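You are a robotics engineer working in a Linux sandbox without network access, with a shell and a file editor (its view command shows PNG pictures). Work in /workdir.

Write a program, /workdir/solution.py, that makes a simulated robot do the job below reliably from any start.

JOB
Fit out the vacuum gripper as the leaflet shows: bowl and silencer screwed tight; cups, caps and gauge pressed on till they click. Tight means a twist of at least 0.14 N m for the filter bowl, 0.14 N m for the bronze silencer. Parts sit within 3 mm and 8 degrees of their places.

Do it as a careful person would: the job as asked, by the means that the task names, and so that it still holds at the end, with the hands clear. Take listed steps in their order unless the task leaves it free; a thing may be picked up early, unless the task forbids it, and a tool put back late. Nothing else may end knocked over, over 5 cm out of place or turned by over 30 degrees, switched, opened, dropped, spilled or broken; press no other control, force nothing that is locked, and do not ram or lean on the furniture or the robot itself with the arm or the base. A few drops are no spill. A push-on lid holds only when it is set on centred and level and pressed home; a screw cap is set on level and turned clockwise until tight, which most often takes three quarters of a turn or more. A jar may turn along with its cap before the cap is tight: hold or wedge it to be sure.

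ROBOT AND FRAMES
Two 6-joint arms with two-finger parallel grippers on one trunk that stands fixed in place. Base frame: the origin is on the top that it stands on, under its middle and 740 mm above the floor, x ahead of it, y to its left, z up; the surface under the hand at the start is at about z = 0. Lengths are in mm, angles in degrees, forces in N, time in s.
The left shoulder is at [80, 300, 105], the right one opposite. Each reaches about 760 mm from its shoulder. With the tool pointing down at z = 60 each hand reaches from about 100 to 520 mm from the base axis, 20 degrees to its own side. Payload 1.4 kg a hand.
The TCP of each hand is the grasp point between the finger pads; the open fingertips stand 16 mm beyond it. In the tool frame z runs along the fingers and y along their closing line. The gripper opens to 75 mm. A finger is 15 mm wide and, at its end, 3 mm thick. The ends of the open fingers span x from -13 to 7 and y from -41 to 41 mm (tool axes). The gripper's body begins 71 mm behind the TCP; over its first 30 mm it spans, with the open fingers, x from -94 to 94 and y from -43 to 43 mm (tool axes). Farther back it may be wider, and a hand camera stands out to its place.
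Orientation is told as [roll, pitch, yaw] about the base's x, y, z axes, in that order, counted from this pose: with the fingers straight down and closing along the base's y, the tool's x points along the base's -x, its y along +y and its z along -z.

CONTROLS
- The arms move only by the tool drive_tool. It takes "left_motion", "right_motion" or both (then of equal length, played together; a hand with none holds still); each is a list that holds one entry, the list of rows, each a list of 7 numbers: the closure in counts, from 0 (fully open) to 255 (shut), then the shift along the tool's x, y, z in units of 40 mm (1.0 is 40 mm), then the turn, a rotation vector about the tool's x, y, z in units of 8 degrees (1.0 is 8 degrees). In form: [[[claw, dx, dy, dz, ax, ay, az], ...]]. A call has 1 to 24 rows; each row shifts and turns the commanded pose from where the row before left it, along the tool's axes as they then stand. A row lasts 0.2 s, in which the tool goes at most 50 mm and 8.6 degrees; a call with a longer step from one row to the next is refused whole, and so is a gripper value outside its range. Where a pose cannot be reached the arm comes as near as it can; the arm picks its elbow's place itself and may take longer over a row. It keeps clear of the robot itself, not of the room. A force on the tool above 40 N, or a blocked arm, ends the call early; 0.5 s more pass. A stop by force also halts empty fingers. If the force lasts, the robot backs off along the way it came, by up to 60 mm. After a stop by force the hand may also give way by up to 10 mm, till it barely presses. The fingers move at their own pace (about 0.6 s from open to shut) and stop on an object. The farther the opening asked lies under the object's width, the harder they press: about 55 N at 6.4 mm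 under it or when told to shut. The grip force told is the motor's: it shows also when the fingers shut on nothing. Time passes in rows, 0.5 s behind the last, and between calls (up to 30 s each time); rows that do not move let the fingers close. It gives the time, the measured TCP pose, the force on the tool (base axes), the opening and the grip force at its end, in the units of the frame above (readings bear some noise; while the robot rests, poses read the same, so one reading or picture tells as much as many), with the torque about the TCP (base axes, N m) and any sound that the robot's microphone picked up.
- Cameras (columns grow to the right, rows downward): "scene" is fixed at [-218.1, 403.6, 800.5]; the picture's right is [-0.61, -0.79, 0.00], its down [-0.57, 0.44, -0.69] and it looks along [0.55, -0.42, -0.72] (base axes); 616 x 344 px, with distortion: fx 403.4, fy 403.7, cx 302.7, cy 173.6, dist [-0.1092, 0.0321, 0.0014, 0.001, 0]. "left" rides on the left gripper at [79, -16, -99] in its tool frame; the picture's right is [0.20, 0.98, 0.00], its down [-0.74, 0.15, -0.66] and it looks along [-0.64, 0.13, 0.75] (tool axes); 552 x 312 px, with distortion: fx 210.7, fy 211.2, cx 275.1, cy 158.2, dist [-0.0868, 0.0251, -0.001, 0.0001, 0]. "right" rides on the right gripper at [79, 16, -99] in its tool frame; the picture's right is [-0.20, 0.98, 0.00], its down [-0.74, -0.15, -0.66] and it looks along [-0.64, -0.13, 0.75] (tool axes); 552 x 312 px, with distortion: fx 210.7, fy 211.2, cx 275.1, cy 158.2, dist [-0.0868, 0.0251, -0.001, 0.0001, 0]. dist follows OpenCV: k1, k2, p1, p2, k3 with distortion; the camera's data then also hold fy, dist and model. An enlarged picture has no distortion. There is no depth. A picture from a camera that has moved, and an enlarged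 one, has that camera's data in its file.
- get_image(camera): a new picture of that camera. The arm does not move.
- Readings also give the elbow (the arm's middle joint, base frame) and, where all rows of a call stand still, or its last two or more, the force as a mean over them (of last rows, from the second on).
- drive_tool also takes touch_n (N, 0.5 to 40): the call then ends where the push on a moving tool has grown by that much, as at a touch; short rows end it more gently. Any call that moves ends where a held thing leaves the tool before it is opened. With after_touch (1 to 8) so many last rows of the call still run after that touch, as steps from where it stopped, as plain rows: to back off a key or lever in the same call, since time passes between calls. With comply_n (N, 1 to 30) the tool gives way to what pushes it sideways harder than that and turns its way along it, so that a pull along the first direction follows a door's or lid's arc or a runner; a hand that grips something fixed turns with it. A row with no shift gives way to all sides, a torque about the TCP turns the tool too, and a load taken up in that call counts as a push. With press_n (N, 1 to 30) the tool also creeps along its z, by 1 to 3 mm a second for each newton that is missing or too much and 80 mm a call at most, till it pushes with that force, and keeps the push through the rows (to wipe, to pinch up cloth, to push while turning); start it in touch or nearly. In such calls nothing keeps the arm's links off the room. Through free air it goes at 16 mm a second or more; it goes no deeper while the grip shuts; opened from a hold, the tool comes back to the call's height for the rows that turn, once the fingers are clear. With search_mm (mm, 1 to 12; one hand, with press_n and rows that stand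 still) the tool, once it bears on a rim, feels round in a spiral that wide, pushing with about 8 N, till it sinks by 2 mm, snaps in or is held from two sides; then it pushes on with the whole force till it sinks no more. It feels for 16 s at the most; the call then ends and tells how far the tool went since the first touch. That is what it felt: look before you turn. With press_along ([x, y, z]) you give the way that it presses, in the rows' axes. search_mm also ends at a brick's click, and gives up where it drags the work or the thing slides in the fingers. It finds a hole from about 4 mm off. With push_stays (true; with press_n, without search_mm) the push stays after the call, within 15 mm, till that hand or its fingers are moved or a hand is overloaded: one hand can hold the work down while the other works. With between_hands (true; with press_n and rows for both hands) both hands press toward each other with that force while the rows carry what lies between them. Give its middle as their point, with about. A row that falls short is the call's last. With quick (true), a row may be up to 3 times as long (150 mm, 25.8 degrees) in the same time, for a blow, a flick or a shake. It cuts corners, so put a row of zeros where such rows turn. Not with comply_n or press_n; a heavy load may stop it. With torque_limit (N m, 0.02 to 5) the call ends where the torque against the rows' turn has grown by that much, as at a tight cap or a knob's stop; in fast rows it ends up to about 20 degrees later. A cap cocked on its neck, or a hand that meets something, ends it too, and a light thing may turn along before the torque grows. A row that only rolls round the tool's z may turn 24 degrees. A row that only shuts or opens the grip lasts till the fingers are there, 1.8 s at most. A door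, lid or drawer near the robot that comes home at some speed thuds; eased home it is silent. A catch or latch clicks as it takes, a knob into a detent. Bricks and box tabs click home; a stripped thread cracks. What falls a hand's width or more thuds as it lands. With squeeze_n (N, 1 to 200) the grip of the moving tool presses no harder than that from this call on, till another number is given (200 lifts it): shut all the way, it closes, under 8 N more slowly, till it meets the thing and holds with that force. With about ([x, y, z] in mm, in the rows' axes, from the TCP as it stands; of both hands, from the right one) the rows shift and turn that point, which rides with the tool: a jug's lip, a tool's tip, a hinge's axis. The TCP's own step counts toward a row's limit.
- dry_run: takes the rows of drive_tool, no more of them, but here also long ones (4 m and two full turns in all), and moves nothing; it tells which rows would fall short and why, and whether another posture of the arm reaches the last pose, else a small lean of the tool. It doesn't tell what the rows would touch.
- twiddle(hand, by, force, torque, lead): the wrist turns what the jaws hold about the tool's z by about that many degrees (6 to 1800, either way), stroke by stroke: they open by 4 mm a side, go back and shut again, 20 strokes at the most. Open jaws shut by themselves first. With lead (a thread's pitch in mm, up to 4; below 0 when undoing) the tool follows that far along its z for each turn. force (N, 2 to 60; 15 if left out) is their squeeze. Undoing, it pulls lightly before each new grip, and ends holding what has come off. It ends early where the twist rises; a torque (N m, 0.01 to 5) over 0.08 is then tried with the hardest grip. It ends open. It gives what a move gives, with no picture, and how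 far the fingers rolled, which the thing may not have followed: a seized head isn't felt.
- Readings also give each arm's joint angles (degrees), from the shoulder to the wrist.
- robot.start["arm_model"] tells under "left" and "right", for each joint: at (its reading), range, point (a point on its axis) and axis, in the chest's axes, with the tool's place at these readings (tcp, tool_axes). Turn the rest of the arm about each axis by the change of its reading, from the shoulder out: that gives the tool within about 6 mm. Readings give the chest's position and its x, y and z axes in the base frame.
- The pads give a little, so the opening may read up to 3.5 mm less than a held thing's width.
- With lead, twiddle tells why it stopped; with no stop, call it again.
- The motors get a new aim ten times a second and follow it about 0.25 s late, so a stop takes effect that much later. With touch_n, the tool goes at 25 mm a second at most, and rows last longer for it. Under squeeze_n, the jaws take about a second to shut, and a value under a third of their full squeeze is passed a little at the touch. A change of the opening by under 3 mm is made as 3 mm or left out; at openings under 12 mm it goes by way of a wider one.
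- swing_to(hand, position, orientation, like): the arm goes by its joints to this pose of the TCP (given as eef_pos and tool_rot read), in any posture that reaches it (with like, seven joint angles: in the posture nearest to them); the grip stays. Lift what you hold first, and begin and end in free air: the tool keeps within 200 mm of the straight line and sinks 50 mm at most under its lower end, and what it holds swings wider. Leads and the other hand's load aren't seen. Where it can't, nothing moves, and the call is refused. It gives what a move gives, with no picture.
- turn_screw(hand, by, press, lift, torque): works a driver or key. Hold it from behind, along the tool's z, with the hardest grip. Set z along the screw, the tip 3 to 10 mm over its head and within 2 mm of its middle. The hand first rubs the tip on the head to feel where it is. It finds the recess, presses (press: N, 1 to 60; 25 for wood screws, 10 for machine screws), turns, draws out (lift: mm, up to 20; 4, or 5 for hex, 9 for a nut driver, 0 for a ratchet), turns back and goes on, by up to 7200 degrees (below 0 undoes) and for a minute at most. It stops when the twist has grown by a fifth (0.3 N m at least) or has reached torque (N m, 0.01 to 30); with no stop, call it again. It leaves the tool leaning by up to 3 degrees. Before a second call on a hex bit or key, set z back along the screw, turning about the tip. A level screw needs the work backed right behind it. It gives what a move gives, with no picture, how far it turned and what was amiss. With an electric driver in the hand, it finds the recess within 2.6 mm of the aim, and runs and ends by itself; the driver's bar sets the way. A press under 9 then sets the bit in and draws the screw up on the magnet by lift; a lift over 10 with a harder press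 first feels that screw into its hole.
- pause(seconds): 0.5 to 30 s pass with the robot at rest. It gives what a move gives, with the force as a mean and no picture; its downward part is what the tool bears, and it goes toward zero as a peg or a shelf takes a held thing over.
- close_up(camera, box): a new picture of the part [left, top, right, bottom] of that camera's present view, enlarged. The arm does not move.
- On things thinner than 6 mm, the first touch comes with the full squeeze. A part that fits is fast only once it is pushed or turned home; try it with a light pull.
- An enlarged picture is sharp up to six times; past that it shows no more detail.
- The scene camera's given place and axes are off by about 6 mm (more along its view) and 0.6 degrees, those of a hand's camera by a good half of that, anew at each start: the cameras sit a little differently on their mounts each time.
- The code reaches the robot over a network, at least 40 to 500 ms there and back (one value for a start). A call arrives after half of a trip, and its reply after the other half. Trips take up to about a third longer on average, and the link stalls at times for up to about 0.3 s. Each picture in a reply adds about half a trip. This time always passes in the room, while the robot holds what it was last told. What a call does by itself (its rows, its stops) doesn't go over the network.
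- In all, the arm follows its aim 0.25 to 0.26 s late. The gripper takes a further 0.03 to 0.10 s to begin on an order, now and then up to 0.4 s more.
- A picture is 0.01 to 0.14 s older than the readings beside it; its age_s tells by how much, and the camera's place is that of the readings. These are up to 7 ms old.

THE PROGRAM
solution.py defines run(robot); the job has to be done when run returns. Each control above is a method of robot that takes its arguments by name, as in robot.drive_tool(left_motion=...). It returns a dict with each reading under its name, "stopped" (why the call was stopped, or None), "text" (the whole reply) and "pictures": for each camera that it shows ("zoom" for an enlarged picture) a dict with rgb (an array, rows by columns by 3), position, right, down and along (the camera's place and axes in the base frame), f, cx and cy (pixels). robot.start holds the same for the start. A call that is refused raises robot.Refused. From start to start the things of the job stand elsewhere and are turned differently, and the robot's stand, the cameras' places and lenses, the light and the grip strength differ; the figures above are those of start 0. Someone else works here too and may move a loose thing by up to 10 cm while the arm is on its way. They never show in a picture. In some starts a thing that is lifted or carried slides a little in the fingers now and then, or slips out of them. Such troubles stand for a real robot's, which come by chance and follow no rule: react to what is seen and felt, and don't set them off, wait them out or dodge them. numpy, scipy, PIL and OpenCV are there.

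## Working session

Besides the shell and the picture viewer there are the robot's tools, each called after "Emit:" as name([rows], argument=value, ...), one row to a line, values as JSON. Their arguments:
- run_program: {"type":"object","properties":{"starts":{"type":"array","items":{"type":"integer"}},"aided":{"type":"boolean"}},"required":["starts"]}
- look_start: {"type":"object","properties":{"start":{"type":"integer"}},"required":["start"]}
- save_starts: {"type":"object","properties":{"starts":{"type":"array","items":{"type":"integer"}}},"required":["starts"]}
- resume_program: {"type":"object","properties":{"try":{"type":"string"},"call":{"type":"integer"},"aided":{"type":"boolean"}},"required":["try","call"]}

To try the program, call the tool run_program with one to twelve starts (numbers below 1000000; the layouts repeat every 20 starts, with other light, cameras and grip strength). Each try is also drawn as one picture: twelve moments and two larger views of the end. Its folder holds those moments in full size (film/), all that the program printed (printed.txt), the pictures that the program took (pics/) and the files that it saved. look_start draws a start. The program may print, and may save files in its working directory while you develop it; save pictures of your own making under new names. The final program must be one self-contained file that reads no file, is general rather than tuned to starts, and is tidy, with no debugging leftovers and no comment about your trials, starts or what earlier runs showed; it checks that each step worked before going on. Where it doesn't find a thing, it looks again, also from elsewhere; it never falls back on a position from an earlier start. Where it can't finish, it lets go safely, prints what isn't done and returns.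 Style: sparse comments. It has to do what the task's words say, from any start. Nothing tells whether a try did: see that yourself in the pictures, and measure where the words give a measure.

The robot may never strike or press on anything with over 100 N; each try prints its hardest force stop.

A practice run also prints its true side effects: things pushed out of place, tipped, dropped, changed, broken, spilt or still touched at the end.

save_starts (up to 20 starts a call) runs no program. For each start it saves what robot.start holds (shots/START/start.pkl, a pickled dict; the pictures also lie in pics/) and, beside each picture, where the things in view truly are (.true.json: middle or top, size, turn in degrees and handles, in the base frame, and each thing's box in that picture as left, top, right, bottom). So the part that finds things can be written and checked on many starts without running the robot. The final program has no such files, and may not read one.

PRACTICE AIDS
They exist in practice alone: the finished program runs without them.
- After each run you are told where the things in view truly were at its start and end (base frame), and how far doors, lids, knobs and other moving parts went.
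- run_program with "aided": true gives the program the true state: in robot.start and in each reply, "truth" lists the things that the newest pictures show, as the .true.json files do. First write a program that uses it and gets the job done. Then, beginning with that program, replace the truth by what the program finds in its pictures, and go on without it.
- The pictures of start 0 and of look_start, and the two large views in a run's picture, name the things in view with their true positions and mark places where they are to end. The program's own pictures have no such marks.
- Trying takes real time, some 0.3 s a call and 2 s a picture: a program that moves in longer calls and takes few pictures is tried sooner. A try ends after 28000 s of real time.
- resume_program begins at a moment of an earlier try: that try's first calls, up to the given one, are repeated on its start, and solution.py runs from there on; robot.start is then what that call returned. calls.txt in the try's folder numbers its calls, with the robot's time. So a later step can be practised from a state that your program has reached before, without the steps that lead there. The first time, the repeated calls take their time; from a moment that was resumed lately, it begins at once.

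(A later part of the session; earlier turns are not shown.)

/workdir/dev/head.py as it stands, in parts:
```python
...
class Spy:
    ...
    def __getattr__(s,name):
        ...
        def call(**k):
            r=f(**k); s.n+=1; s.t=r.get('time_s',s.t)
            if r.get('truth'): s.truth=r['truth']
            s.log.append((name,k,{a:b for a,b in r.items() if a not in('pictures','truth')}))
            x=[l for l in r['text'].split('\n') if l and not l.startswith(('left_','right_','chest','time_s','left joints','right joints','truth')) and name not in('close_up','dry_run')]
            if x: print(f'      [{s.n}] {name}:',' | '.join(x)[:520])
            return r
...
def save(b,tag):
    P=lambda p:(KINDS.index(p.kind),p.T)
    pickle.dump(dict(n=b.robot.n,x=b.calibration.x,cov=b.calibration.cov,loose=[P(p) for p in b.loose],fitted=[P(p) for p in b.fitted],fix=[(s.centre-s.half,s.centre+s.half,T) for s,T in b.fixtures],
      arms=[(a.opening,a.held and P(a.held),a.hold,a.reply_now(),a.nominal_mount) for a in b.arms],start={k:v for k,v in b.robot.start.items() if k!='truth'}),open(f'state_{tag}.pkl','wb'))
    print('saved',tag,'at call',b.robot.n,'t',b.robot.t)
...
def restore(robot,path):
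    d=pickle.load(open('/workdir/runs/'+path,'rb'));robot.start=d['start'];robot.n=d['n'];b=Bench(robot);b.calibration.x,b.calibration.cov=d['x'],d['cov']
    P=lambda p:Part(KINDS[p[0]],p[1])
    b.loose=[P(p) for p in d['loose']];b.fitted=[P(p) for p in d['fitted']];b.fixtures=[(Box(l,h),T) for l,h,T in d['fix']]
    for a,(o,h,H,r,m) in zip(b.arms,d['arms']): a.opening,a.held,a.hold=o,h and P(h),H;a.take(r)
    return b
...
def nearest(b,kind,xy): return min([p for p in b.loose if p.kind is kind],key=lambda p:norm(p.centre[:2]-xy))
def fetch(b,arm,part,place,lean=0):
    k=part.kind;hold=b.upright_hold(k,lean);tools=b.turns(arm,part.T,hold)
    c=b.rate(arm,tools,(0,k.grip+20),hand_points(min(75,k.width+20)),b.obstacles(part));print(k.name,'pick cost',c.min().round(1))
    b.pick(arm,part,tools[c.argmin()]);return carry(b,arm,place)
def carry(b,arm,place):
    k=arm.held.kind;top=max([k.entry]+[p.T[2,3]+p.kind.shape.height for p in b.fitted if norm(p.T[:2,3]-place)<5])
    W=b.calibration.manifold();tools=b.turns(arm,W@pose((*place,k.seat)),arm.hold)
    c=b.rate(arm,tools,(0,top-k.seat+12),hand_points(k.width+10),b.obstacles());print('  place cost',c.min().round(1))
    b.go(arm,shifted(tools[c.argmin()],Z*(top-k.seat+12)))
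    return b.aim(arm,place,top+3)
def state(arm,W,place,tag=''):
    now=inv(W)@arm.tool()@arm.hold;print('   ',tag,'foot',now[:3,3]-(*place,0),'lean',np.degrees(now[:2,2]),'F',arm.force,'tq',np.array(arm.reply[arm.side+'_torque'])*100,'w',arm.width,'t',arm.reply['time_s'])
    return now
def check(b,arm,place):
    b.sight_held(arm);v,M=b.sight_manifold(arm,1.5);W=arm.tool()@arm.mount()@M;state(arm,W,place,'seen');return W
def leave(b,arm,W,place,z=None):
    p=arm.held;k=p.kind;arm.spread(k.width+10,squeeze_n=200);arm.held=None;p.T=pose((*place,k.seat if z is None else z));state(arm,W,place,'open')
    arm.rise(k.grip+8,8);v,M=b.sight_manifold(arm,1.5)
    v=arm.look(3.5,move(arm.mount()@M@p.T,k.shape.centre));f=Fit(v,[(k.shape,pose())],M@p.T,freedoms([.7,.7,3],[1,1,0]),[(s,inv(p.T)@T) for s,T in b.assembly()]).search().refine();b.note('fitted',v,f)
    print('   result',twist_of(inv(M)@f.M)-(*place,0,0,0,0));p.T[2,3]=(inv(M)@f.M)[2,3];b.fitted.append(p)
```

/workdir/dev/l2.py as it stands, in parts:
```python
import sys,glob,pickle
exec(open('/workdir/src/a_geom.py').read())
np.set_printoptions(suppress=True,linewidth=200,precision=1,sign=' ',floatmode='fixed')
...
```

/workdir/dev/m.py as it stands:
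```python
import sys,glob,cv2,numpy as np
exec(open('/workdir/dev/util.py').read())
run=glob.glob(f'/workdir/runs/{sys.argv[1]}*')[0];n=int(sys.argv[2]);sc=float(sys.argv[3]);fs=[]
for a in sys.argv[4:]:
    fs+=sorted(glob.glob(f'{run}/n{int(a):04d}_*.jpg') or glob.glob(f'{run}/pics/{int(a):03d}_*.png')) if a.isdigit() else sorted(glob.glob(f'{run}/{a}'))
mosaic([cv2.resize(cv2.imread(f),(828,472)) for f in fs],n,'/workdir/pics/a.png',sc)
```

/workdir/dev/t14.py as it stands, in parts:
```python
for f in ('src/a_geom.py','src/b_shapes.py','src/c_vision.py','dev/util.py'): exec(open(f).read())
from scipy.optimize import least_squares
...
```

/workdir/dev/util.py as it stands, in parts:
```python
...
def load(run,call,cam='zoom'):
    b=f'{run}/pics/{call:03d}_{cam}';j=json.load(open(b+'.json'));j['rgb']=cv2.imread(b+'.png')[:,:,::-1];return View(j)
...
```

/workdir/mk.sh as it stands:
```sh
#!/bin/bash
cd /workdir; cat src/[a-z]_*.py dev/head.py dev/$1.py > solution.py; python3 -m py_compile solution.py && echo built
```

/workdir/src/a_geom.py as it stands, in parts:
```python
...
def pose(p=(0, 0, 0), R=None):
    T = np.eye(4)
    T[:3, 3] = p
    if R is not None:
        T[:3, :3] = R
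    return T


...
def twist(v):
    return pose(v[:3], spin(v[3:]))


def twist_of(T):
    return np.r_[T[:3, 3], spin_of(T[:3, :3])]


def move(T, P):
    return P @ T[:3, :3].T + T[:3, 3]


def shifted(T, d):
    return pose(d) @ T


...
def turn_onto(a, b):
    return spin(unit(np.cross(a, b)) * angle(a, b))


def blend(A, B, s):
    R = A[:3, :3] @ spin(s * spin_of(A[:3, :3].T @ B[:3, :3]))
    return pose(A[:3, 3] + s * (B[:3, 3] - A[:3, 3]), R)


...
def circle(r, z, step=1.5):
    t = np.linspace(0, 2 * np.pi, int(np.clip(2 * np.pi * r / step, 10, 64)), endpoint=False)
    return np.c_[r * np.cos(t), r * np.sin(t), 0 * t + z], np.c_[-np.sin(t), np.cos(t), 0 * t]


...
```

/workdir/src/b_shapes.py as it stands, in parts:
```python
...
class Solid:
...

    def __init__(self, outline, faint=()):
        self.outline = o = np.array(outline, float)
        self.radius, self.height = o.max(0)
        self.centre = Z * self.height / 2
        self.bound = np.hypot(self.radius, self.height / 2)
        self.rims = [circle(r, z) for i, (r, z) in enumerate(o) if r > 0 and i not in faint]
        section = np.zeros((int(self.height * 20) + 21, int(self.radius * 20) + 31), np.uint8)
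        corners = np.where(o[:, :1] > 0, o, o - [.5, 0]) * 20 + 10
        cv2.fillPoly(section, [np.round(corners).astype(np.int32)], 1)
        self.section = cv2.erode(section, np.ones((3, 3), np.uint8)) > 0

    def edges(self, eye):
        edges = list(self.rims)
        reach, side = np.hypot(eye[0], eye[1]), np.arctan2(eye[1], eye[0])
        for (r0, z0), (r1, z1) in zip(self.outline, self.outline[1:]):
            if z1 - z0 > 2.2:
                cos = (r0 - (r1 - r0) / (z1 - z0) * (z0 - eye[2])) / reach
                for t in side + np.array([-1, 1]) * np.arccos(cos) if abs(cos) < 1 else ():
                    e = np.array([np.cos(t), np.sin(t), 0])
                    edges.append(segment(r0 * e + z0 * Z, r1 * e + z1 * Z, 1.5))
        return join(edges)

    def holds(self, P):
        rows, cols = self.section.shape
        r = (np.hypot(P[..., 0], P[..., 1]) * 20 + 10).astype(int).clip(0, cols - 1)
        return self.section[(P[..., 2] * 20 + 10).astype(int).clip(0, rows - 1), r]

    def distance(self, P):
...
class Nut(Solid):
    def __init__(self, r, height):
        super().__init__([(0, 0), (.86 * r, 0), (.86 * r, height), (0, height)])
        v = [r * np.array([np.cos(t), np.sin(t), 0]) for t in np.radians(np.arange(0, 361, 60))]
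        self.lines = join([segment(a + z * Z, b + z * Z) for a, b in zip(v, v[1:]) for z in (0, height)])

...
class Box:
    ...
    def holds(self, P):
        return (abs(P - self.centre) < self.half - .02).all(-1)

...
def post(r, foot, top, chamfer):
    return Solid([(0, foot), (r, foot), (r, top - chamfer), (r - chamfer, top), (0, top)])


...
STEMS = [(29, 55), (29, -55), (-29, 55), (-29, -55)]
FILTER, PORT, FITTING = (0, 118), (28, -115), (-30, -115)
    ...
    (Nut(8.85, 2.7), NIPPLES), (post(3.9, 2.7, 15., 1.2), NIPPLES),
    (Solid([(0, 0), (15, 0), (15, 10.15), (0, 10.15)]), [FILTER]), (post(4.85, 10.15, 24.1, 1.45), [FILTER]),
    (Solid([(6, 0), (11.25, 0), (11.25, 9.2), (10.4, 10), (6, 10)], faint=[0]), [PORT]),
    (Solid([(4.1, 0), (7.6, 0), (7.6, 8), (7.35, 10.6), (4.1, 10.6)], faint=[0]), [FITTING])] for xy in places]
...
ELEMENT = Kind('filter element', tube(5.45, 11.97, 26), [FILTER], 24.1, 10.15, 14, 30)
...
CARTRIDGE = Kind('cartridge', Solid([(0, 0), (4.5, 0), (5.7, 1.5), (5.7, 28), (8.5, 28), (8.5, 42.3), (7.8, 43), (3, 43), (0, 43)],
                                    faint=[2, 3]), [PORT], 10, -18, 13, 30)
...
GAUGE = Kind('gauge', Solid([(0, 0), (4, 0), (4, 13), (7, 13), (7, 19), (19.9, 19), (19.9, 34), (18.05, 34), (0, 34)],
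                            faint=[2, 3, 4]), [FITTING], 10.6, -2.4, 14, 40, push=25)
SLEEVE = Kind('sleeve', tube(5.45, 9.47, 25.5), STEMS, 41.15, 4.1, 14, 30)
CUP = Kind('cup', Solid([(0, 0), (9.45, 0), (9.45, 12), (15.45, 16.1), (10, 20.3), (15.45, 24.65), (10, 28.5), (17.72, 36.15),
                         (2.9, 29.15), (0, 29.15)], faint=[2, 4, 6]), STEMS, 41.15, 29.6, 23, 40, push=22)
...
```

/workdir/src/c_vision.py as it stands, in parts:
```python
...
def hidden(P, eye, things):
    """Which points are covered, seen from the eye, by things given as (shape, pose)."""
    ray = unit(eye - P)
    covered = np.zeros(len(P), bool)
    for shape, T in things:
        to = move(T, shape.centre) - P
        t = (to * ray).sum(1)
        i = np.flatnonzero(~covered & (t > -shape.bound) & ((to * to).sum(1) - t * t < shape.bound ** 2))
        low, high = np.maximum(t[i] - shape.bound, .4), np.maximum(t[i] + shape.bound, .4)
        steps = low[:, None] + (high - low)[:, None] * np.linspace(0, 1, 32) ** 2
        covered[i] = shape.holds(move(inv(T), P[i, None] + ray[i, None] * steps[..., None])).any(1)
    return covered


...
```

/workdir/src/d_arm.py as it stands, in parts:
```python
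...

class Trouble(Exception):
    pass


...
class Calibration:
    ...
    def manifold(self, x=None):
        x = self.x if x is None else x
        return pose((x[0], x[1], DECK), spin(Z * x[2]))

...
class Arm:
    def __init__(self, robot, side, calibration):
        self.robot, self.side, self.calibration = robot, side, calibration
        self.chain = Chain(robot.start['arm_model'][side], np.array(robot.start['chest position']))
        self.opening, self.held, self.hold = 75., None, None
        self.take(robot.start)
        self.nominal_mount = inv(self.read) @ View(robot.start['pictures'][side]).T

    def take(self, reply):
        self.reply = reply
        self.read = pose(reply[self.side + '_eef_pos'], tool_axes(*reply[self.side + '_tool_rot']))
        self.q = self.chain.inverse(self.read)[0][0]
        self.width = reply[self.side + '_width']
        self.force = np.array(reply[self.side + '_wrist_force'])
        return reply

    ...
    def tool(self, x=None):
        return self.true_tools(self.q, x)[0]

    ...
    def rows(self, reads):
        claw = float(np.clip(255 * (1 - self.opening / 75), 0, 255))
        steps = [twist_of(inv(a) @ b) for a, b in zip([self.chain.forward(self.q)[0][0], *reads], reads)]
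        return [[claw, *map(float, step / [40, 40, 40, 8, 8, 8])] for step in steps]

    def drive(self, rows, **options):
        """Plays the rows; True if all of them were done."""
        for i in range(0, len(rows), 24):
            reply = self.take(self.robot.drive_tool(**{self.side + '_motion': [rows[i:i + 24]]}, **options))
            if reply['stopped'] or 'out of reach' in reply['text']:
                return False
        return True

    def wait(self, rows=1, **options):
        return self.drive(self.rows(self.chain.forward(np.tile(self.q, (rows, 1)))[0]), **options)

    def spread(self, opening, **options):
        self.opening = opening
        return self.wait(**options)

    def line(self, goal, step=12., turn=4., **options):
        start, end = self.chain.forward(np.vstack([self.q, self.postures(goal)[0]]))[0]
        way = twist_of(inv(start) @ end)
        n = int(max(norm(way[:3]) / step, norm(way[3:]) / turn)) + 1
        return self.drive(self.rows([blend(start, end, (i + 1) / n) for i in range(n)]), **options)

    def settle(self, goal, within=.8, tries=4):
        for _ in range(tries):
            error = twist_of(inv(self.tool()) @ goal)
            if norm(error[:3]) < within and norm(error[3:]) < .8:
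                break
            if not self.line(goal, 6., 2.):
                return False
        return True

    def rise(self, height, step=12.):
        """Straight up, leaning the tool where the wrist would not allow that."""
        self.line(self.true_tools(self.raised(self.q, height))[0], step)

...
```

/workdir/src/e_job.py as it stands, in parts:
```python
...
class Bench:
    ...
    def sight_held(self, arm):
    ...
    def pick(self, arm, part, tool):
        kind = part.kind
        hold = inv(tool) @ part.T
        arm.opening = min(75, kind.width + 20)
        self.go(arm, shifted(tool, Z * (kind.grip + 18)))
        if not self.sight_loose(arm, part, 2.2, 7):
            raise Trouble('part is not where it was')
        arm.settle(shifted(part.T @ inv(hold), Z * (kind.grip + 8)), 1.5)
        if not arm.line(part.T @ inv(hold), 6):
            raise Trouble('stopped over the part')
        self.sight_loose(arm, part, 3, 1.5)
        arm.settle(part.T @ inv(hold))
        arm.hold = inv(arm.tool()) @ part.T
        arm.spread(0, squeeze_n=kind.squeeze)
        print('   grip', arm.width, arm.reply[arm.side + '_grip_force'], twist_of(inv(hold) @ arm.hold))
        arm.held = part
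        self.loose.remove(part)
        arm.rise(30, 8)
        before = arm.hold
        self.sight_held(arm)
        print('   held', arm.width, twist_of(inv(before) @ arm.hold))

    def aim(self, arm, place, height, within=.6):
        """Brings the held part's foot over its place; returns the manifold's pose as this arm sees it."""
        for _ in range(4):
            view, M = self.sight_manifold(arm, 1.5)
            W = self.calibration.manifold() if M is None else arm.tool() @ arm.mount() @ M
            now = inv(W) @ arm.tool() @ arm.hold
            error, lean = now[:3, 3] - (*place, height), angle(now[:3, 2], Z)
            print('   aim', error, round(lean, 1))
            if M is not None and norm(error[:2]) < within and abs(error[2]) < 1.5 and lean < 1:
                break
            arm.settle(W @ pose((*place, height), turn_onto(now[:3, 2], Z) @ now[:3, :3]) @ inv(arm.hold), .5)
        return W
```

```bash
cd /workdir && python3 - <<'EOF'
s=open('src/b_shapes.py').read()
s=s.replace('''    def __init__(self, outline, faint=()):
        self.outline = o = np.array(outline, float)
''','''    def __init__(self, outline, faint=(), step=.8):
        self.outline, self.step = np.array(outline, float), step
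        o = self.outline
''').replace("[circle(r, z) for i,","[circle(r, z, step) for i,").replace("r1 * e + z1 * Z, 1.5))","r1 * e + z1 * Z, self.step))")
s=s.replace('''    def holds(self, P):
        rows, cols = self.section.shape
        r = (np.hypot(P[..., 0], P[..., 1]) * 20 + 10).astype(int).clip(0, cols - 1)
        return self.section[(P[..., 2] * 20 + 10).astype(int).clip(0, rows - 1), r]
''','''    def blocks(self, P, ray):
        t = ((self.centre - P) * ray).sum(1)
        low, high = np.maximum(t - self.bound, .4), np.maximum(t + self.bound, .4)
        steps = low[:, None] + (high - low)[:, None] * np.linspace(0, 1, 32) ** 2
        P = P[:, None] + ray[:, None] * steps[..., None]
        rows, cols = self.section.shape
        r = (np.hypot(P[..., 0], P[..., 1]) * 20 + 10).astype(int).clip(0, cols - 1)
        return self.section[(P[..., 2] * 20 + 10).astype(int).clip(0, rows - 1), r].any(1)
''').replace('''    def holds(self, P):
        return (abs(P - self.centre) < self.half - .02).all(-1)
''','''    def blocks(self, P, ray):
        a, b = ((self.centre + side * (self.half - .02) - P) / (ray + 1e-9) for side in (-1, 1))
        return np.maximum(np.minimum(a, b).max(1), .4) < np.maximum(a, b).min(1)
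''')
s=s.replace("(r - chamfer, top), (0, top)])","(r - chamfer, top), (0, top)], step=1.5)").replace("(15, 10.15), (0, 10.15)])","(15, 10.15), (0, 10.15)], step=1.5)").replace("faint=[0])","faint=[0], step=1.5)")
open('src/b_shapes.py','w').write(s)
s=open('src/c_vision.py').read()
s=s.replace('''        low, high = np.maximum(t[i] - shape.bound, .4), np.maximum(t[i] + shape.bound, .4)
        steps = low[:, None] + (high - low)[:, None] * np.linspace(0, 1, 32) ** 2
        covered[i] = shape.holds(move(inv(T), P[i, None] + ray[i, None] * steps[..., None])).any(1)
''','''        if len(i):
            covered[i] = shape.blocks(move(inv(T), P[i]), ray[i] @ T[:3, :3])
''')
open('src/c_vision.py','w').write(s)
s=open('src/a_geom.py').read()
s=s.replace("10, 64))","10, 80))");open('src/a_geom.py','w').write(s)
s=open('src/e_job.py').read()
s=s.replace('''    def holds(self, P):
        return np.zeros(P.shape[:-1], bool)

''','')
s=s.replace("arm.settle(shifted(part.T @ inv(hold), Z * (kind.grip + 8)), 1.5)","arm.settle(shifted(part.T @ inv(hold), Z * (kind.grip + 10)), 3, 10, 1)")
s=s.replace("        arm.settle(part.T @ inv(hold))\n","        arm.settle(part.T @ inv(hold), 1.3, 1.8)\n")
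s=s.replace("within=.6):","within=1.1):").replace("abs(error[2]) < 1.5 and lean < 1:","-2.5 < error[2] < 5 and lean < 1.2:").replace("@ inv(arm.hold), .5)","@ inv(arm.hold), .9, 2.5)")
open('src/e_job.py','w').write(s)
s=open('src/d_arm.py').read()
a=s.index('    def settle(');b=s.index('    def rise(')
s=s[:a]+'''    def settle(self, goal, within, slack, tries=4):
        """Corrects till the tool is within so many mm of the goal, sideways and in height."""
        for k in range(tries):
            error = goal[:3, 3] - self.tool()[:3, 3]
            if norm(error[:2]) < within and abs(error[2]) < slack and norm(twist_of(inv(self.tool()) @ goal)[3:]) < 1:
                break
            if not self.line(blend(self.tool(), goal, .7 if k else .9), 6., 2.):
                return False
        return True

'''+s[b:]
s=s.replace("for i in range(n)]), **options)","for i in range(n)] + [end]), **options)")
open('src/d_arm.py','w').write(s)
s=open('dev/head.py').read()
s=s.replace("b.aim(arm,place,top+3)","b.aim(arm,place,top+5)").replace("top-k.seat+12)))","top-k.seat+14)))")
open('dev/head.py','w').write(s)
EOF
cat > dev/x4.py <<'EOF'
def main(robot):
    b=restore(robot,'009_start21/state_caps.pkl');L,R=b.arms
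    def put(arm,kind,xy,place,force,lean=0,off=0):
        W=fetch(b,arm,nearest(b,kind,xy),place,lean);save(b,kind.name.split()[-1]+str(len(b.fitted)))
        if off: arm.line(shifted(arm.tool(),off*X));state(arm,W,place,'off')
        arm.wait(2,press_n=force,search_mm=4);state(arm,W,place)
        W=check(b,arm,place);leave(b,arm,W,place)
    put(R,ELEMENT,(460,-208),FILTER,8,12)
    put(L,CARTRIDGE,(156,-20),PORT,8,20)
    put(R,GAUGE,(389,-232),FITTING,25)
    put(L,SLEEVE,(233,211),STEMS[2],8)
    put(L,SLEEVE,(283,347),STEMS[0],8,0,3)
    put(L,CUP,(231,125),STEMS[2],22)
    put(L,CUP,(114,137),STEMS[0],22,0,3)
    save(b,'end')
EOF
./mk.sh x4
```

```text
built
```

Emit:
resume_program(try="009_start21", call=114)

```text
start 21: the program ran to its end; ended at 499 s after 199 calls; force stops 0; side effects: none; picture: runs/010_start21/film.png
truly, at the start (base frame, mm): spacer sleeve middle [233.0, 211.0, 13.0], turned 140.0 degrees; spacer sleeve middle [182.0, 367.0, 13.0], turned -157.0 degrees; spacer sleeve middle [437.0, 208.0, 13.0], turned 122.0 degrees; spacer sleeve middle [283.0, 347.0, 13.0], turned 105.0 degrees; filter element middle [460.0, -208.0, 13.0], turned -16.0 degrees; ejector cartridge middle [156.0, -20.0, 22.0], turned 21.0 degrees; suction cup middle [114.0, 137.0, 18.0], turned -69.0 degrees; suction cup middle [231.0, 125.0, 18.0], turned -64.0 degrees; suction cup middle [154.0, 48.0, 18.0], turned -55.0 degrees; suction cup middle [420.0, 398.0, 18.0], turned 128.0 degrees; blanking cap middle [216.0, -213.0, 9.0], turned 96.0 degrees; blanking cap middle [399.0, -114.0, 9.0], turned -21.0 degrees; filter bowl middle [348.0, -344.0, 22.0], turned -116.0 degrees; bronze silencer middle [235.0, -59.0, 16.0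], turned 123.0 degrees; vacuum gauge middle [389.0, -232.0, 38.0], turned -81.0 degrees; parts stand middle [385.0, -207.0, 17.0], turned -81.0 degrees
truly, at the end (base frame, mm): spacer sleeve middle [306.0, 105.0, 63.0], turned -129.0 degrees; spacer sleeve middle [437.0, 208.0, 13.0], turned 122.0 degrees; spacer sleeve middle [365.0, 105.0, 63.0], turned 32.0 degrees; filter element middle [319.0, 141.0, 59.0], turned 39.0 degrees; ejector cartridge middle [392.0, -125.0, 8.0], turned 63.0 degrees; suction cup middle [369.0, 105.0, 100.0], turned 45.0 degrees; suction cup middle [306.0, 105.0, 93.0], turned 38.0 degrees; suction cup middle [154.0, 48.0, 18.0], turned -55.0 degrees; suction cup middle [420.0, 398.0, 18.0], turned 128.0 degrees; blanking cap middle [306.0, 50.0, 60.0], turned 29.0 degrees; blanking cap middle [364.0, 50.0, 59.0], turned -57.0 degrees; filter bowl middle [348.0, -344.0, 22.0], turned -116.0 degrees; bronze silencer middle [242.0, -54.0, 16.0], turned 33.0 degrees; vacuum gauge middle [241.0, -102.0, 20.0], turned -102.0 degrees; gripper leaflet middle [598.0, -67.0, 133.0], turned -87.0 degrees; parts stand middle [385.0, -207.0, 17.0], turned -81.0 degrees
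0.92 189 [ 0.6  0.7  0.9 -0.6 -0.1 -0. ]
   grip 22.0 24.2 [ 1.   0.6  1.4 -0.1  0.  -0. ]
      [278] held 0.41 46 [-1.5 -0.2 -1.6 -0.1  0.1  0. ]
   held 21.2 [ 0.  0.  0. -0. -0.  0.]
  place cost 4.6
      [281] manifold 0.65 1142 [1.  1.2 0.6 0.  0.  0.1]
   aim [-1.  -2.3 11.5] 0.3
      [284] manifold 0.61 1073 [ 0.4  1.3  0.1  0.   0.1 -0. ]
   aim [ 1.1 -0.2  1.6] 0.3
saved cup7 at call 284 t 431.2
      [285] drive_tool: the left tool went since the first touch: [-0.6, -0.2, -11.9] | heard: snap | stopped in row 2 (left hand): it sank and bears again, or is held from two sides; the commanded pose is now the measured one
     foot [ 0.1 -0.9 30.3] lean [-1.8  0.5] F [0.4 1.  1.8] tq [-4. 23. -2.] w 32.0 t 449.1
      [286] held 0.93 145 [ 0.   0.7 -0.3  1.3 -1.1 -0. ]
      [287] manifold 0.59 1020 [-0.2  0.3  0.2  0.2  0.2 -0.1]
    seen foot [-0.1 -0.1 29.7] lean [-0.4 -0.1] F [0.4 1.  1.8] tq [-4. 23. -2.] w 32.0 t 449.1
    open foot [-0.  -0.6 29.2] lean [-0.4  0. ] F [ 1.  -1.4  0.4] tq [0. 9. 1.] w 45.0 t 451.4
      [290] manifold 0.63 1161 [-0.2  0.   0.4 -0.   0.1 -0.1]
      [291] fitted 0.91 182 [-0.2  0.1  0.5  0.1 -0.1  0. ]
   result [-0.2  0.1 30.1  0.1 -0.1  0. ]
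cup pick cost 2.9
      [294] loose 0.68 138 [-0.1  0.1  1.5  0.7  0.2 -0. ]
      [296] loose 0.93 190 [-0.5  0.7  2.1 -0.7  0.1  0. ]
   grip 21.1 32.1 [-0.4 -0.1  1.1 -0.5 -0.2  0.1]
      [300] held 0.37 44 [3.7 1.  4.  5.1 2.6 0. ]
   held 21.1 [ 0. -0.  0.  0.  0. -0.]
  place cost 6.6
      [303] manifold 0.68 701 [-0.6 -0.2 -1.1  0.3  0.3 -0.1]
   aim [-1.3 -1.2 14.4] 1.3
      [305] manifold 0.65 653 [-0.8 -0.1 -1.2  0.2  0.3 -0.2]
   aim [-0.3  0.5  1.1] 0.1
saved cup8 at call 305 t 474.4
    off foot [ 2.3  0.4 45. ] lean [ 0.3 -0.1] F [-2.4  0.3 -1.2] tq [-2. -2.  3.] w 32.0 t 476.3
      [307] drive_tool: the left tool went since the first touch: [-0.3, -0.1, 0.1]
     foot [ 3.4 -1.6 39.7] lean [-1.1  2.6] F [-1.9  1.9  9.6] tq [10.  2.  0.] w 32.0 t 494.4
      [308] held 0.95 142 [ 0.1 -0.8  0.4 -0.5  0.4  0. ]
      [309] manifold 0.65 632 [ 0.1  0.9 -2.8  0.4  0.2 -0.1]
    seen foot [ 3.5 -2.  41.6] lean [-1.7  3. ] F [-1.9  1.9  9.6] tq [10.  2.  0.] w 32.0 t 494.4
    open foot [ 6.4  3.4 18.8] lean [-0.3  0.4] F [ 2.8 -1.6  2.6] tq [-3.  0.  0.] w 45.0 t 496.6
      [312] manifold 0.66 690 [-0.6  0.2 -0.6  0.1  0.2 -0.1]
      [313] fitted 0.32 64 [ 2.7 -0.4  3.8 -0.2  3.2  0. ]
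   result [ 2.7 -0.4 33.4 -0.2  3.2  0. ]
saved end at call 313 t 498.3
```

```bash
cd /workdir && ls runs && head -n 125 runs/010_start21/printed.txt | cut -c1-230
```

```text
002_start1
003_start1
004_start1
005_start1
006_start1
007_start1
007_start21
008_start21
009_start21
010_start21
filter element pick cost 3.5
      [117] loose 0.98 217 [ 3.4  8.7 -2.2 -0.5  0.3 -0. ]
      [120] loose 0.94 188 [-0.5  2.6  0.2 -0.4  0.3  0. ]
   grip 22.2 30.7 [ 0.9  0.8  0.5  0.1 -0.1 -0.1]
      [127] held 0.94 109 [-0.8 -0.7 -2.  -0.2  0.6 -0. ]
   held 22.2 [-0.8 -0.7 -2.  -0.2  0.6 -0. ]
  place cost 3003.7
      [130] manifold 0.84 476 [ 1.5  0.3  1.5  0.4  0.  -0.3]
   aim [-21.3 -35.5  -9.7] 4.0
      [135] manifold 0.85 464 [-0.  -0.2  0.2  0.2  0.2 -0.4]
   aim [-19.5 -32.  -18.4] 4.6
      [140] manifold 0.87 501 [-0.  -0.3  0.3  0.2  0.3 -0.3]
   aim [-20.6 -33.7 -18.8] 4.2
      [145] manifold 0.85 477 [-0.6  0.   0.1  0.1  0.3 -0.3]
   aim [-19.1 -32.8 -17.5] 4.4
saved element2 at call 149 t 168.8
      [150] drive_tool: the right tool went since the first touch: [-0.3, 1.2, -1.1]
     foot [-16.7 -23.6  -0.9] lean [ -8.3 -11.1] F [ 0.5  0.3 11.8] tq [-6.  0. -2.] w 21.6 t 188.3
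      [151] held 0.50 51 [-0.1  0.3 -0.2  0.6  6.8  0.1]
      [152] manifold 0.89 408 [-3.5  0.2 -1.  -0.5  0.5  0.1]
    seen foot [-13.4 -23.4   1.2] lean [-4.8 -6. ] F [ 0.5  0.3 11.8] tq [-6.  0. -2.] w 21.6 t 188.3
    open foot [-19.4 -29.8  -9.6] lean [-3.1 -4.5] F [-0.2 -3.1  8.3] tq [15. 11. -1.] w 33.5 t 190.4
      [155] manifold 0.72 524 [-1.9  1.1  0.4 -0.1  0.2  0. ]
      [156] fitted 0.20 34 [ 4.3 -3.6 -9.9  2.2  2.6  0. ]
   result [ 4.3 -3.6  0.2  2.2  2.6 -0. ]
cartridge pick cost 1.8
      [163] loose 0.84 216 [-0.6  4.1  3.1  0.1  0.2 -0. ]
      [166] loose 0.82 212 [-0.4 -0.5  0.2 -0.5  0.3  0. ]
   grip 15.8 25.6 [ 0.4 -0.7 -0.2  0.1  0.2 -0.1]
      [170] held 0.80 122 [ 0.7 -1.4  1.2 -1.4 -0.6  0. ]
   held 15.7 [ 0.7 -1.4  1.2 -1.4 -0.6  0. ]
  place cost 23.7
      [173] manifold 0.84 308 [-1.9 -1.3  0.8 -0.3  0.4  0.2]
   aim [ 1.7  2.9 10. ] 0.7
      [175] manifold 0.84 310 [-1.2 -0.6  0.1 -0.2  0.5  0.1]
   aim [1.6 0.5 1.6] 0.4
      [177] manifold 0.86 316 [-0.9 -0.6 -0.7 -0.1  0.4  0. ]
   aim [ 1.1 -0.1  1.8] 0.5
saved cartridge3 at call 177 t 223.5
      [178] drive_tool: the left tool went since the first touch: [-0.3, -0.3, -0.5]
     foot [ 6.3 -7.8  8.1] lean [-4.5  5.2] F [-0.9  0.9 11.9] tq [13.  6.  6.] w 15.7 t 242.6
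      [179] held 0.86 130 [-0.3  0.9  0.6  0.6  0.2  0. ]
      [180] manifold 0.85 287 [-1.4 -0.  -2.1  0.1  0.5 -0.1]
    seen foot [ 6.4 -7.3 10.7] lean [-4.3  4.9] F [-0.9  0.9 11.9] tq [13.  6.  6.] w 15.7 t 242.6
    open foot [ -2.2   3.5 -22.1] lean [-1.   1.2] F [-0.1  0.2  0.7] tq [-2. -3.  5.] w 26.6 t 244.8
      [183] manifold 0.82 420 [-0.1 -0.3  0.3 -0.2  0.1  0.1]
      [184] fitted 0.35 71 [ 0.9  2.  -8.9 -1.6  0.2  0. ]
   result [  0.9   2.  -26.9  -1.6   0.2  -0. ]
gauge pick cost 6.6
      [189] loose 0.74 170 [ 7.1  6.2 -2.3 -0.9  0.1 -0. ]
      [192] loose 0.96 220 [ 0.1 -0.3  2.2 -0.4  0.1 -0. ]
   grip 38.8 36.4 [ 0.2 -0.7 -0.1  0.  -0.2 -0.1]
      [199] held 0.93 147 [-0.3 -0.9 -1.5 -0.6  0.1  0. ]
   held 38.8 [-0.3 -0.9 -1.5 -0.6  0.1  0. ]
  place cost 4.7
      [202] manifold 0.64 599 [-0.4 -0.8 -0.2 -0.1 -0.   0.1]
   aim [-0.3  2.7 11.5] 0.4
      [204] manifold 0.66 528 [ 1.6 -1.4  0.2 -0.1 -0.  -0. ]
   aim [-2.   0.6  0.2] 0.1
      [207] manifold 0.68 543 [ 0.9 -1.3 -0.1 -0.1  0.1 -0.1]
   aim [ 0.8 -0.2  0.7] 0.1
saved gauge4 at call 207 t 278.3
      [208] drive_tool: the right tool went since the first touch: [-0.2, 0.3, -0.1]
     foot [ 1.6  1.  10.7] lean [-1.4  0.2] F [-2.3 -0.1  9.3] tq [ 2. -3.  7.] w 38.8 t 296.8
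      [209] held 0.96 153 [-0.2  0.6 -0.1  0.3  0.2  0. ]
      [210] manifold 0.66 518 [ 0.5 -0.1 -0.7  0.1  0.2 -0.1]
    seen foot [ 1.9  0.7 11.5] lean [-1.4 -0. ] F [-2.3 -0.1  9.3] tq [ 2. -3.  7.] w 38.8 t 296.8
    open foot [ 5.3  7.7 -2.6] lean [-1.  -0.5] F [0.3 0.7 2.2] tq [-3. -3. -2.] w 49.7 t 299.1
      [213] manifold 0.68 698 [ 0.4 -0.8  0.3 -0.   0.1 -0. ]
      [214] fitted 0.13 27 [-1.7 -0.1  5.7  0.8 -1.8  0. ]
   result [-1.7 -0.1  3.3  0.8 -1.8  0. ]
sleeve pick cost 4.4
      [220] loose 0.93 198 [-0.4  3.9  0.3 -0.4 -0.3  0. ]
      [223] loose 0.84 179 [ 0.2  0.1  0.7 -0.3 -0.3  0. ]
   grip 17.9 30.5 [-0.   0.4  0.1  0.1 -0.   0.1]
      [227] held 0.93 103 [ 0.4 -0.7  0.8 -0.5 -0.   0. ]
   held 17.9 [ 0.4 -0.7  0.8 -0.5 -0.   0. ]
  place cost 6.5
      [230] manifold 0.61 1026 [ 1.4  1.5 -0.1 -0.  -0.  -0.1]
   aim [-2.1 -0.9 11.7] 0.5
      [234] manifold 0.59 981 [ 0.8  1.5 -0.5 -0.   0.  -0.1]
   aim [ 0.6 -0.1 -0.4] 0.1
saved sleeve5 at call 234 t 332.3
      [235] drive_tool: the left tool went since the first touch: [-0.2, 0.1, 0.0]
     foot [-0.3 -1.5  2.7] lean [ 0.9 -0.4] F [-2.8  1.9 10.2] tq [-4. -5. -3.] w 17.9 t 352.9
      [236] held 0.70 78 [-0.2  0.   0.3 -0.7  0.4  0. ]
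      [237] manifold 0.64 962 [ 0.1 -0.5 -1.4  0.  -0.  -0.2]
    seen foot [ 0.2 -0.1  3.9] lean [ 0.3 -0. ] F [-2.8  1.9 10.2] tq [-4. -5. -3.] w 17.9 t 352.9
    open foot [ 7.6 -5.8 -8.9] lean [-0.6  0.8] F [-0.7  0.1  4.1] tq [  1. -10.   0.] w 28.9 t 355.3
      [240] manifold 0.61 1013 [-0.4  0.7  0.1  0.1  0.1 -0.1]
      [241] fitted 0.86 154 [ 0.3  0.1 -0.  -0.2 -0.3  0. ]
   result [ 0.3  0.1  4.1 -0.2 -0.3 -0. ]
sleeve pick cost 3.1
      [244] loose 0.91 193 [-4.8 10.6 -0.7  0.8  0.2 -0. ]
      [247] loose 0.86 181 [ 0.2 -0.1  0.6  0.9  0.4  0. ]
   grip 17.9 29.8 [-0.1  1.5  2.  -0.  -0.1  0.2]
      [254] held 0.96 107 [ 0.3 -1.5  0.3 -0.2  0.2  0. ]
   held 17.9 [ 0.3 -1.5  0.3 -0.2  0.2  0. ]
  place cost 6.9
      [257] manifold 0.62 933 [-0.3  0.7 -1.1 -0.1  0.  -0.3]
   aim [ 2.7 -0.8 18.3] 0.6
      [260] manifold 0.58 811 [-0.1  0.5 -0.5 -0.2  0.  -0.2]
   aim [-0.5  0.2 -2. ] 0.0
saved sleeve6 at call 260 t 381.9
    off foot [ 1.6 -0.3 45.8] lean [-0.2  0.2] F [-2.3  0.8  0. ] tq [-4. -4.  3.] w 17.9 t 383.9
      [262] drive_tool: the left tool went since the first touch: [0.0, -0.1, -0.6]
     foot [ 1.3 -0.2  2.1] lean [-0.2 -0.5] F [ 1.2 -0.6 10.9] tq [-7.  6.  3.] w 17.6 t 403.9
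      [263] held 0.64 69 [ 0.6  0.4 -0.9 -0.9  3.   0. ]
      [264] manifold 0.70 716 [ 0.7  0.  -1.6 -0.2  0.  -0. ]
    seen foot [ 1.2 -0.4  2.4] lean [ 1.2 -3.3] F [ 1.2 -0.6 10.9] tq [-7.  6.  3.] w 17.6 t 403.9
    open foot [ 5.6 -3.8 -8.6] lean [ 0.6 -2.9] F [-2.   1.3  5.7] tq [-2.  5.  1.] w 28.7 t 406.2
      [267] manifold 0.68 725 [ 0.2  0.1 -0.3 -0.   0.1  0. ]
      [268] fitted 0.88 131 [ 0.5  0.   0.1 -0.   0.   0. ]
   result [ 0.5  0.   4.2 -0.   0.   0. ]
cup pick cost 3.9
      [271] loose 0.79 154 [ 0.6  3.2  2.1 -0.1 -0.   0. ]
      [274] loose 0.92 189 [ 0.6  0.7  0.9 -0.6 -0.1 -0. ]
   grip 22.0 24.2 [ 1.   0.6  1.4 -0.1  0.  -0. ]
      [278] held 0.41 46 [-1.5 -0.2 -1.6 -0.1  0.1  0. ]
   held 21.2 [ 0.  0.  0. -0. -0.  0.]
  place cost 4.6
      [281] manifold 0.65 1142 [1.  1.2 0.6 0.  0.  0.1]
   aim [-1.  -2.3 11.5] 0.3
      [284] manifold 0.61 1073 [ 0.4  1.3  0.1  0.   0.1 -0. ]
   aim [ 1.1 -0.2  1.6] 0.3
```

```bash
cd /workdir && python3 dev/m.py 010 3 .75 170 179 199 207 209 210 278 286 300 263 291 308
```

```text
(no output)
```

View /workdir/pics/a.png

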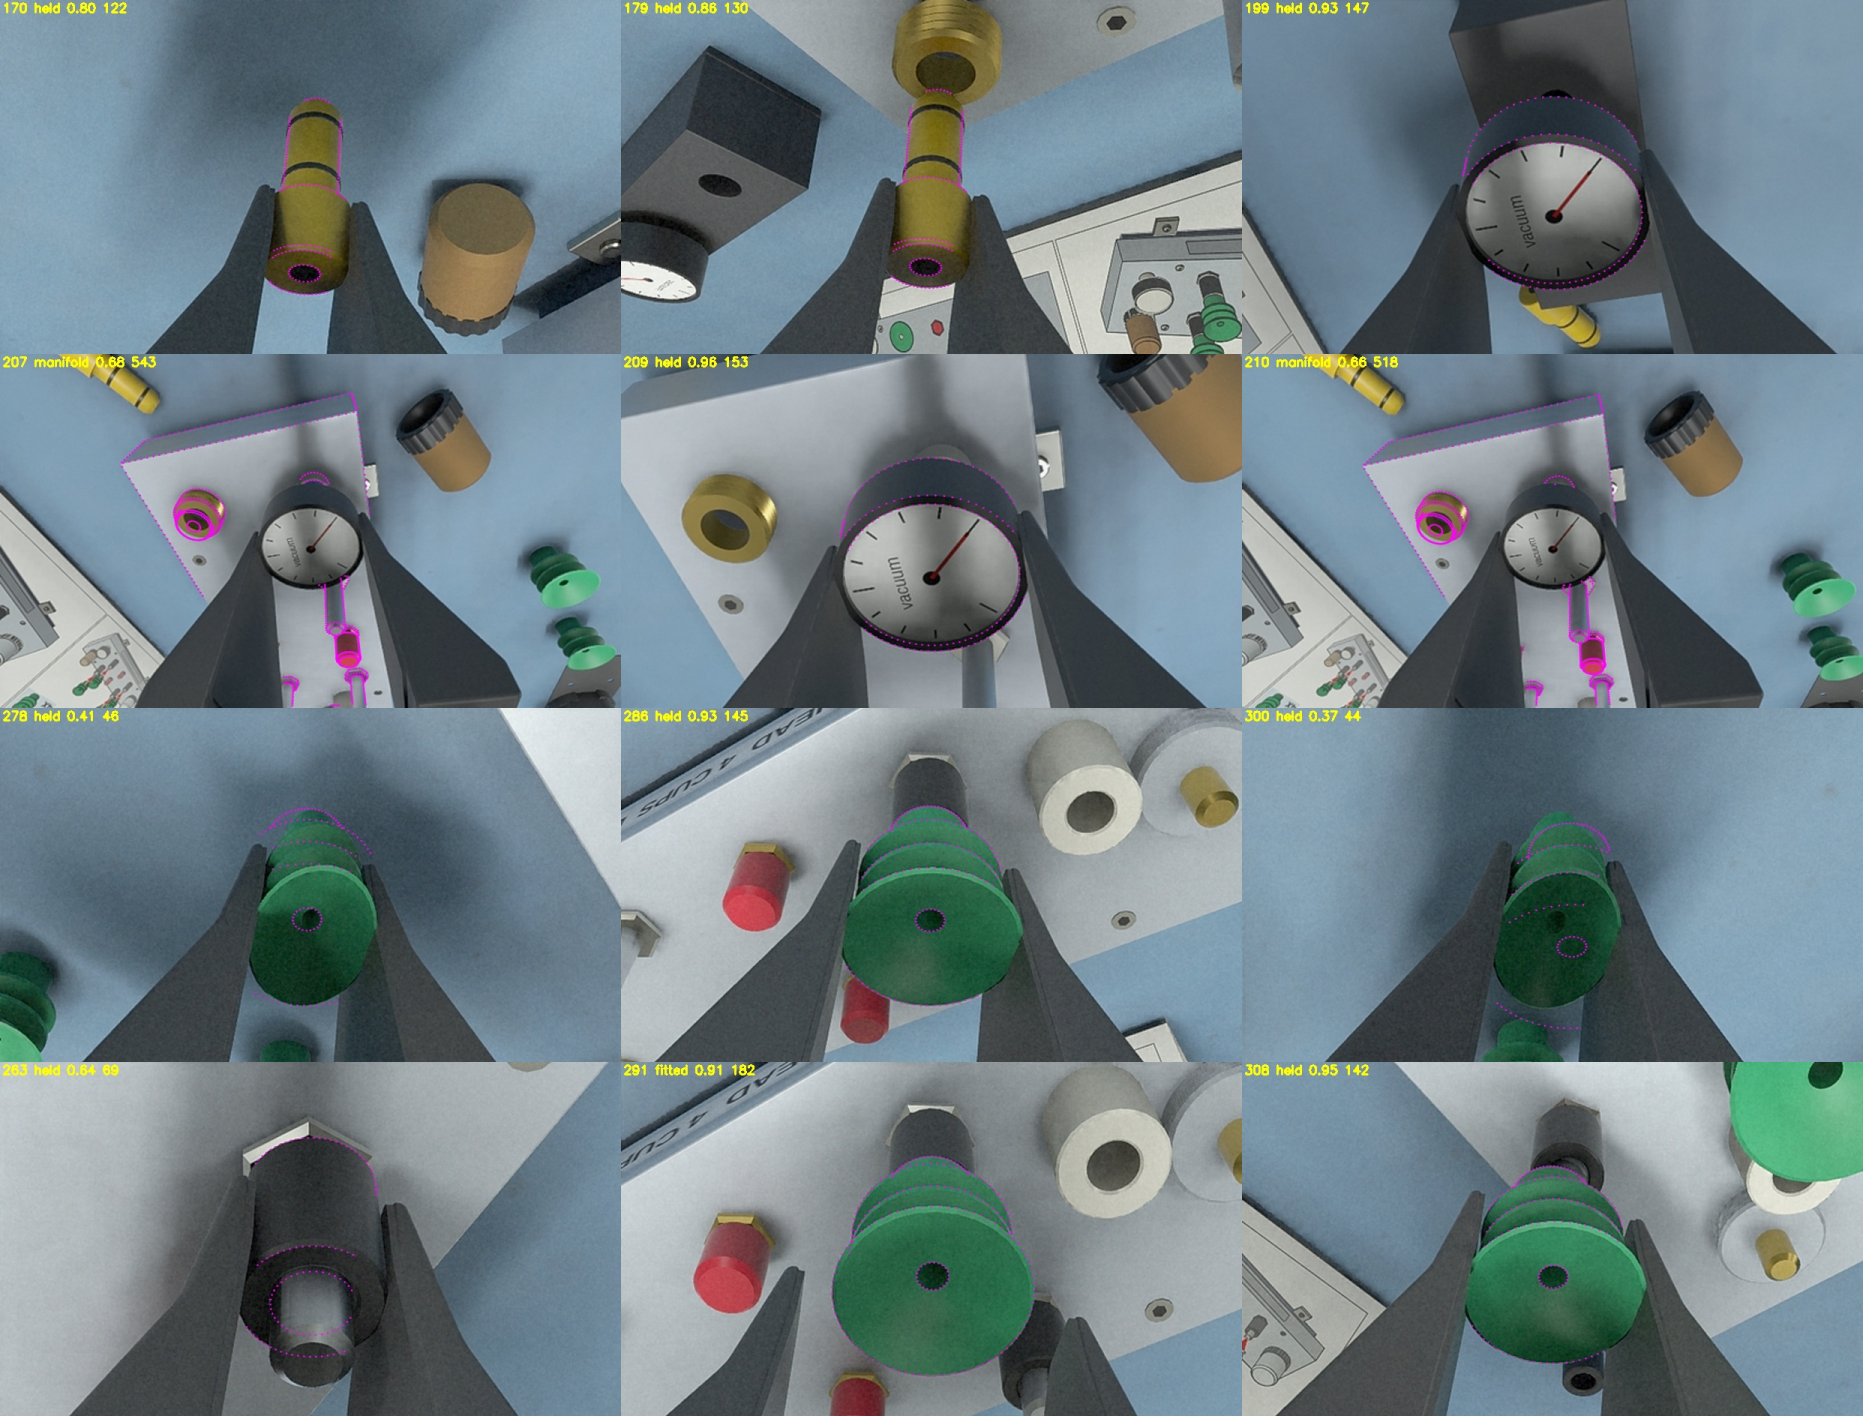

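```bash
cd /workdir && python3 - <<'EOF'
import pickle
log=[l for l in pickle.load(open('runs/010_start21/log.pkl','rb')) if l[0]!='note']
for i,(n,k,r) in enumerate(log,115):
    if (274<=i<=290 or 296<=i<=307) and 'left_width' in r: print(i,n,r['time_s'],r['left_width'],r['left_grip_force'],r['left_eef_pos'],k.get('squeeze_n'))
for i,(n,k,r) in enumerate(log,115):
    if i in(208,235): print(r['text'])
EOF
```

```text
275 drive_tool 419.0 55.6 0.1 [226.8, 121.7, 29.6] None
276 drive_tool 421.2 22.0 24.2 [227.3, 121.9, 30.0] 40
277 drive_tool 422.9 21.2 32.3 [226.7, 123.5, 57.0] None
280 drive_tool 428.0 21.0 31.0 [304.5, 99.2, 132.2] None
282 drive_tool 430.2 21.0 31.4 [305.5, 100.2, 122.2] None
283 drive_tool 431.2 21.0 31.4 [306.2, 101.5, 121.9] None
285 drive_tool 449.1 32.0 44.3 [304.5, 100.9, 104.5] None
288 drive_tool 451.4 45.0 0.0 [304.6, 100.4, 104.0] 200
289 drive_tool 453.1 45.0 0.1 [304.3, 100.8, 134.0] None
297 drive_tool 462.1 55.0 0.0 [107.8, 131.6, 30.4] None
298 drive_tool 464.4 21.1 32.1 [107.1, 131.8, 30.1] 40
299 drive_tool 466.0 21.1 31.7 [107.5, 133.1, 58.4] None
302 drive_tool 472.2 26.2 54.8 [363.6, 101.2, 135.4] None
304 drive_tool 474.4 32.0 44.1 [364.8, 102.2, 121.8] None
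306 drive_tool 476.3 32.0 44.0 [367.5, 102.1, 119.6] None
307 drive_tool 494.4 32.0 44.2 [368.0, 101.5, 114.6] None
time_s: 296.8
left_eef_pos: [270.1, 509.1, 218.7]
left_tool_rot: [0.1, -25.1, 45.0]
left_wrist_force: [0.7, 1.0, 1.0]
left_mean force: [0.77, 0.39, 0.48]
left_torque: [-0.01, 0.03, 0.0]
left_width: 26.6
left_grip_force: 0.0
left_joint angles: [-44.8, -4.9, 0.0, 88.5, 71.3, 90.2, 0.2]
left_elbow: [58.1, 297.9, 368.0]
right_eef_pos: [311.0, -67.6, 96.1]
right_tool_rot: [-0.8, 1.2, 90.9]
right_wrist_force: [-2.3, -0.1, 9.3]
right_mean force: [-1.42, 0.14, 9.3]
right_torque: [0.02, -0.03, 0.07]
right_width: 38.8
right_grip_force: 35.8
right_joint angles: [48.5, 22.9, 0.0, 83.7, 73.7, 91.4, -42.4]
right_elbow: [141.0, -208.1, 348.0]
right joints allow a turn about the tool's z of: [170.0, -70.0]
the right tool went since the first touch: [-0.2, 0.3, -0.1]
chest position: [0.1, 0.0, 105.0]
chest axes: [[1.0, 0.0, 0.0001], [0.0, 1.0, 0.0], [-0.0001, 0.0, 1.0]]
time_s: 352.9
left_eef_pos: [304.7, 100.4, 75.3]
left_tool_rot: [-1.3, -0.1, -38.2]
left_wrist_force: [-2.8, 1.9, 10.2]
left_mean force: [-0.84, 0.49, 8.69]
left_torque: [-0.04, -0.05, -0.03]
left_width: 17.9
left_grip_force: 30.4
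left_joint angles: [38.5, 19.9, 0.0, 92.4, 67.6, 88.7, 0.3]
left_elbow: [145.9, 231.9, 352.9]
right_eef_pos: [270.6, -507.8, 221.3]
right_tool_rot: [-0.4, -24.5, -44.3]
right_wrist_force: [0.3, 0.2, 0.0]
right_mean force: [0.48, -0.17, 0.14]
right_torque: [-0.01, 0.0, -0.01]
right_width: 49.7
right_grip_force: 0.2
right_joint angles: [-44.4, -4.2, 0.0, 87.1, 72.7, 90.4, -0.1]
right_elbow: [60.9, -301.0, 367.9]
left joints allow a turn about the tool's z of: [120.0, -120.0]
the left tool went since the first touch: [-0.2, 0.1, 0.0]
chest position: [0.1, 0.0, 105.0]
chest axes: [[1.0, 0.0, 0.0001], [0.0, 1.0, 0.0], [-0.0001, 0.0, 1.0]]
```

```bash
cd /workdir && python3 - <<'EOF'
s=open('src/d_arm.py').read()
s=s.replace('''        self.take(robot.start)
''','''        self.take(robot.start)
        self.command = self.read
''')
s=s.replace('''            if reply['stopped'] or 'out of reach' in reply['text']:
                return False
        return True
''','''            if reply['stopped'] or 'out of reach' in reply['text']:
                self.command = self.read
                return False
            for row in rows[i:i + 24]:
                self.command = self.command @ twist(np.array(row[1:]) * ROW_UNITS)
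        return True

    def lag(self):
        """How far the tool is from where it was sent; it grows with the push on it."""
        return self.read[:3, 3] - self.command[:3, 3]
''').replace("step / [40, 40, 40, 8, 8, 8]","step / ROW_UNITS").replace('''class Trouble(Exception):''','''ROW_UNITS = np.array([40, 40, 40, 8, 8, 8])


class Trouble(Exception):''')
open('src/d_arm.py','w').write(s)
s=open('dev/head.py').read()
s=s.replace("a.take(r)","a.take(r);a.command=a.read").replace("'left joints','right joints',","'left joints','right joints','the right tool went','the left tool went',")
open('dev/head.py','w').write(s)
EOF
cat > dev/x5.py <<'EOF'
def nudge(arm,W,d,step=4):
    T=arm.tool()@arm.hold;return arm.line(pose(T[:3,3]+W[:3,:3]@d,blend(T,pose(R=turn_onto(T[:3,2],W[:3,2])@T[:3,:3]),.5)[:3,:3])@inv(arm.hold),step)
def trial(b,arm,place):
    k=arm.held.kind;b.sight_held(arm);W=b.aim(arm,place,k.entry+4);rng=np.random.default_rng(0)
    foot=lambda:(inv(W)@arm.tool()@arm.hold)[:3,3]-(*place,k.entry)
    for t in range(14):
        o=np.array([np.cos(t*2.4),np.sin(t*2.4)])*(0,0,.8,1,1.2,1.4,1.6,1.8,2,2,2.3,2.6,3,3)[t]
        for i in range(4):
            e=foot()-(*o,3)
            if norm(e[:2])<.7 and -2<e[2]<3: break
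            nudge(arm,W,-.7*e)
        base=arm.lag();tr=[]
        for i in range(9):
            e=foot();tr.append(e)
            if e[2]<-3.5 or (arm.lag()-base)[2]>8: break
            nudge(arm,W,np.r_[-.6*(e[:2]-o)*(e[2]>.7),-2.5])
        at=[e for e in tr if e[2]>.3][-1] if any(e[2]>.3 for e in tr) else tr[0]
        print('trial',o,'above',at,'end',e,'IN' if e[2]<-3 else 'blocked','F',arm.force,'lag',arm.lag()-base,len(tr))
        if e[2]>-3:
            for i in range(8):
                nudge(arm,W,np.r_[-.8*e[:2],0]);e=foot();print('      drag',e,arm.force,arm.lag()-base)
                if e[2]<-2: break
        nudge(arm,W,arm.lag()-base+Z*(3-e[2]))
def main(robot):
    b=restore(robot,STATE);arm=[a for a in b.arms if a.held][0];k=arm.held.kind
    now=inv(b.calibration.manifold())@arm.tool()@arm.hold
    trial(b,arm,min(k.places,key=lambda p:norm(now[:2,3]-p)))
STATE='010_start21/state_gauge4.pkl'
EOF
./mk.sh x5
```

```text
built
```

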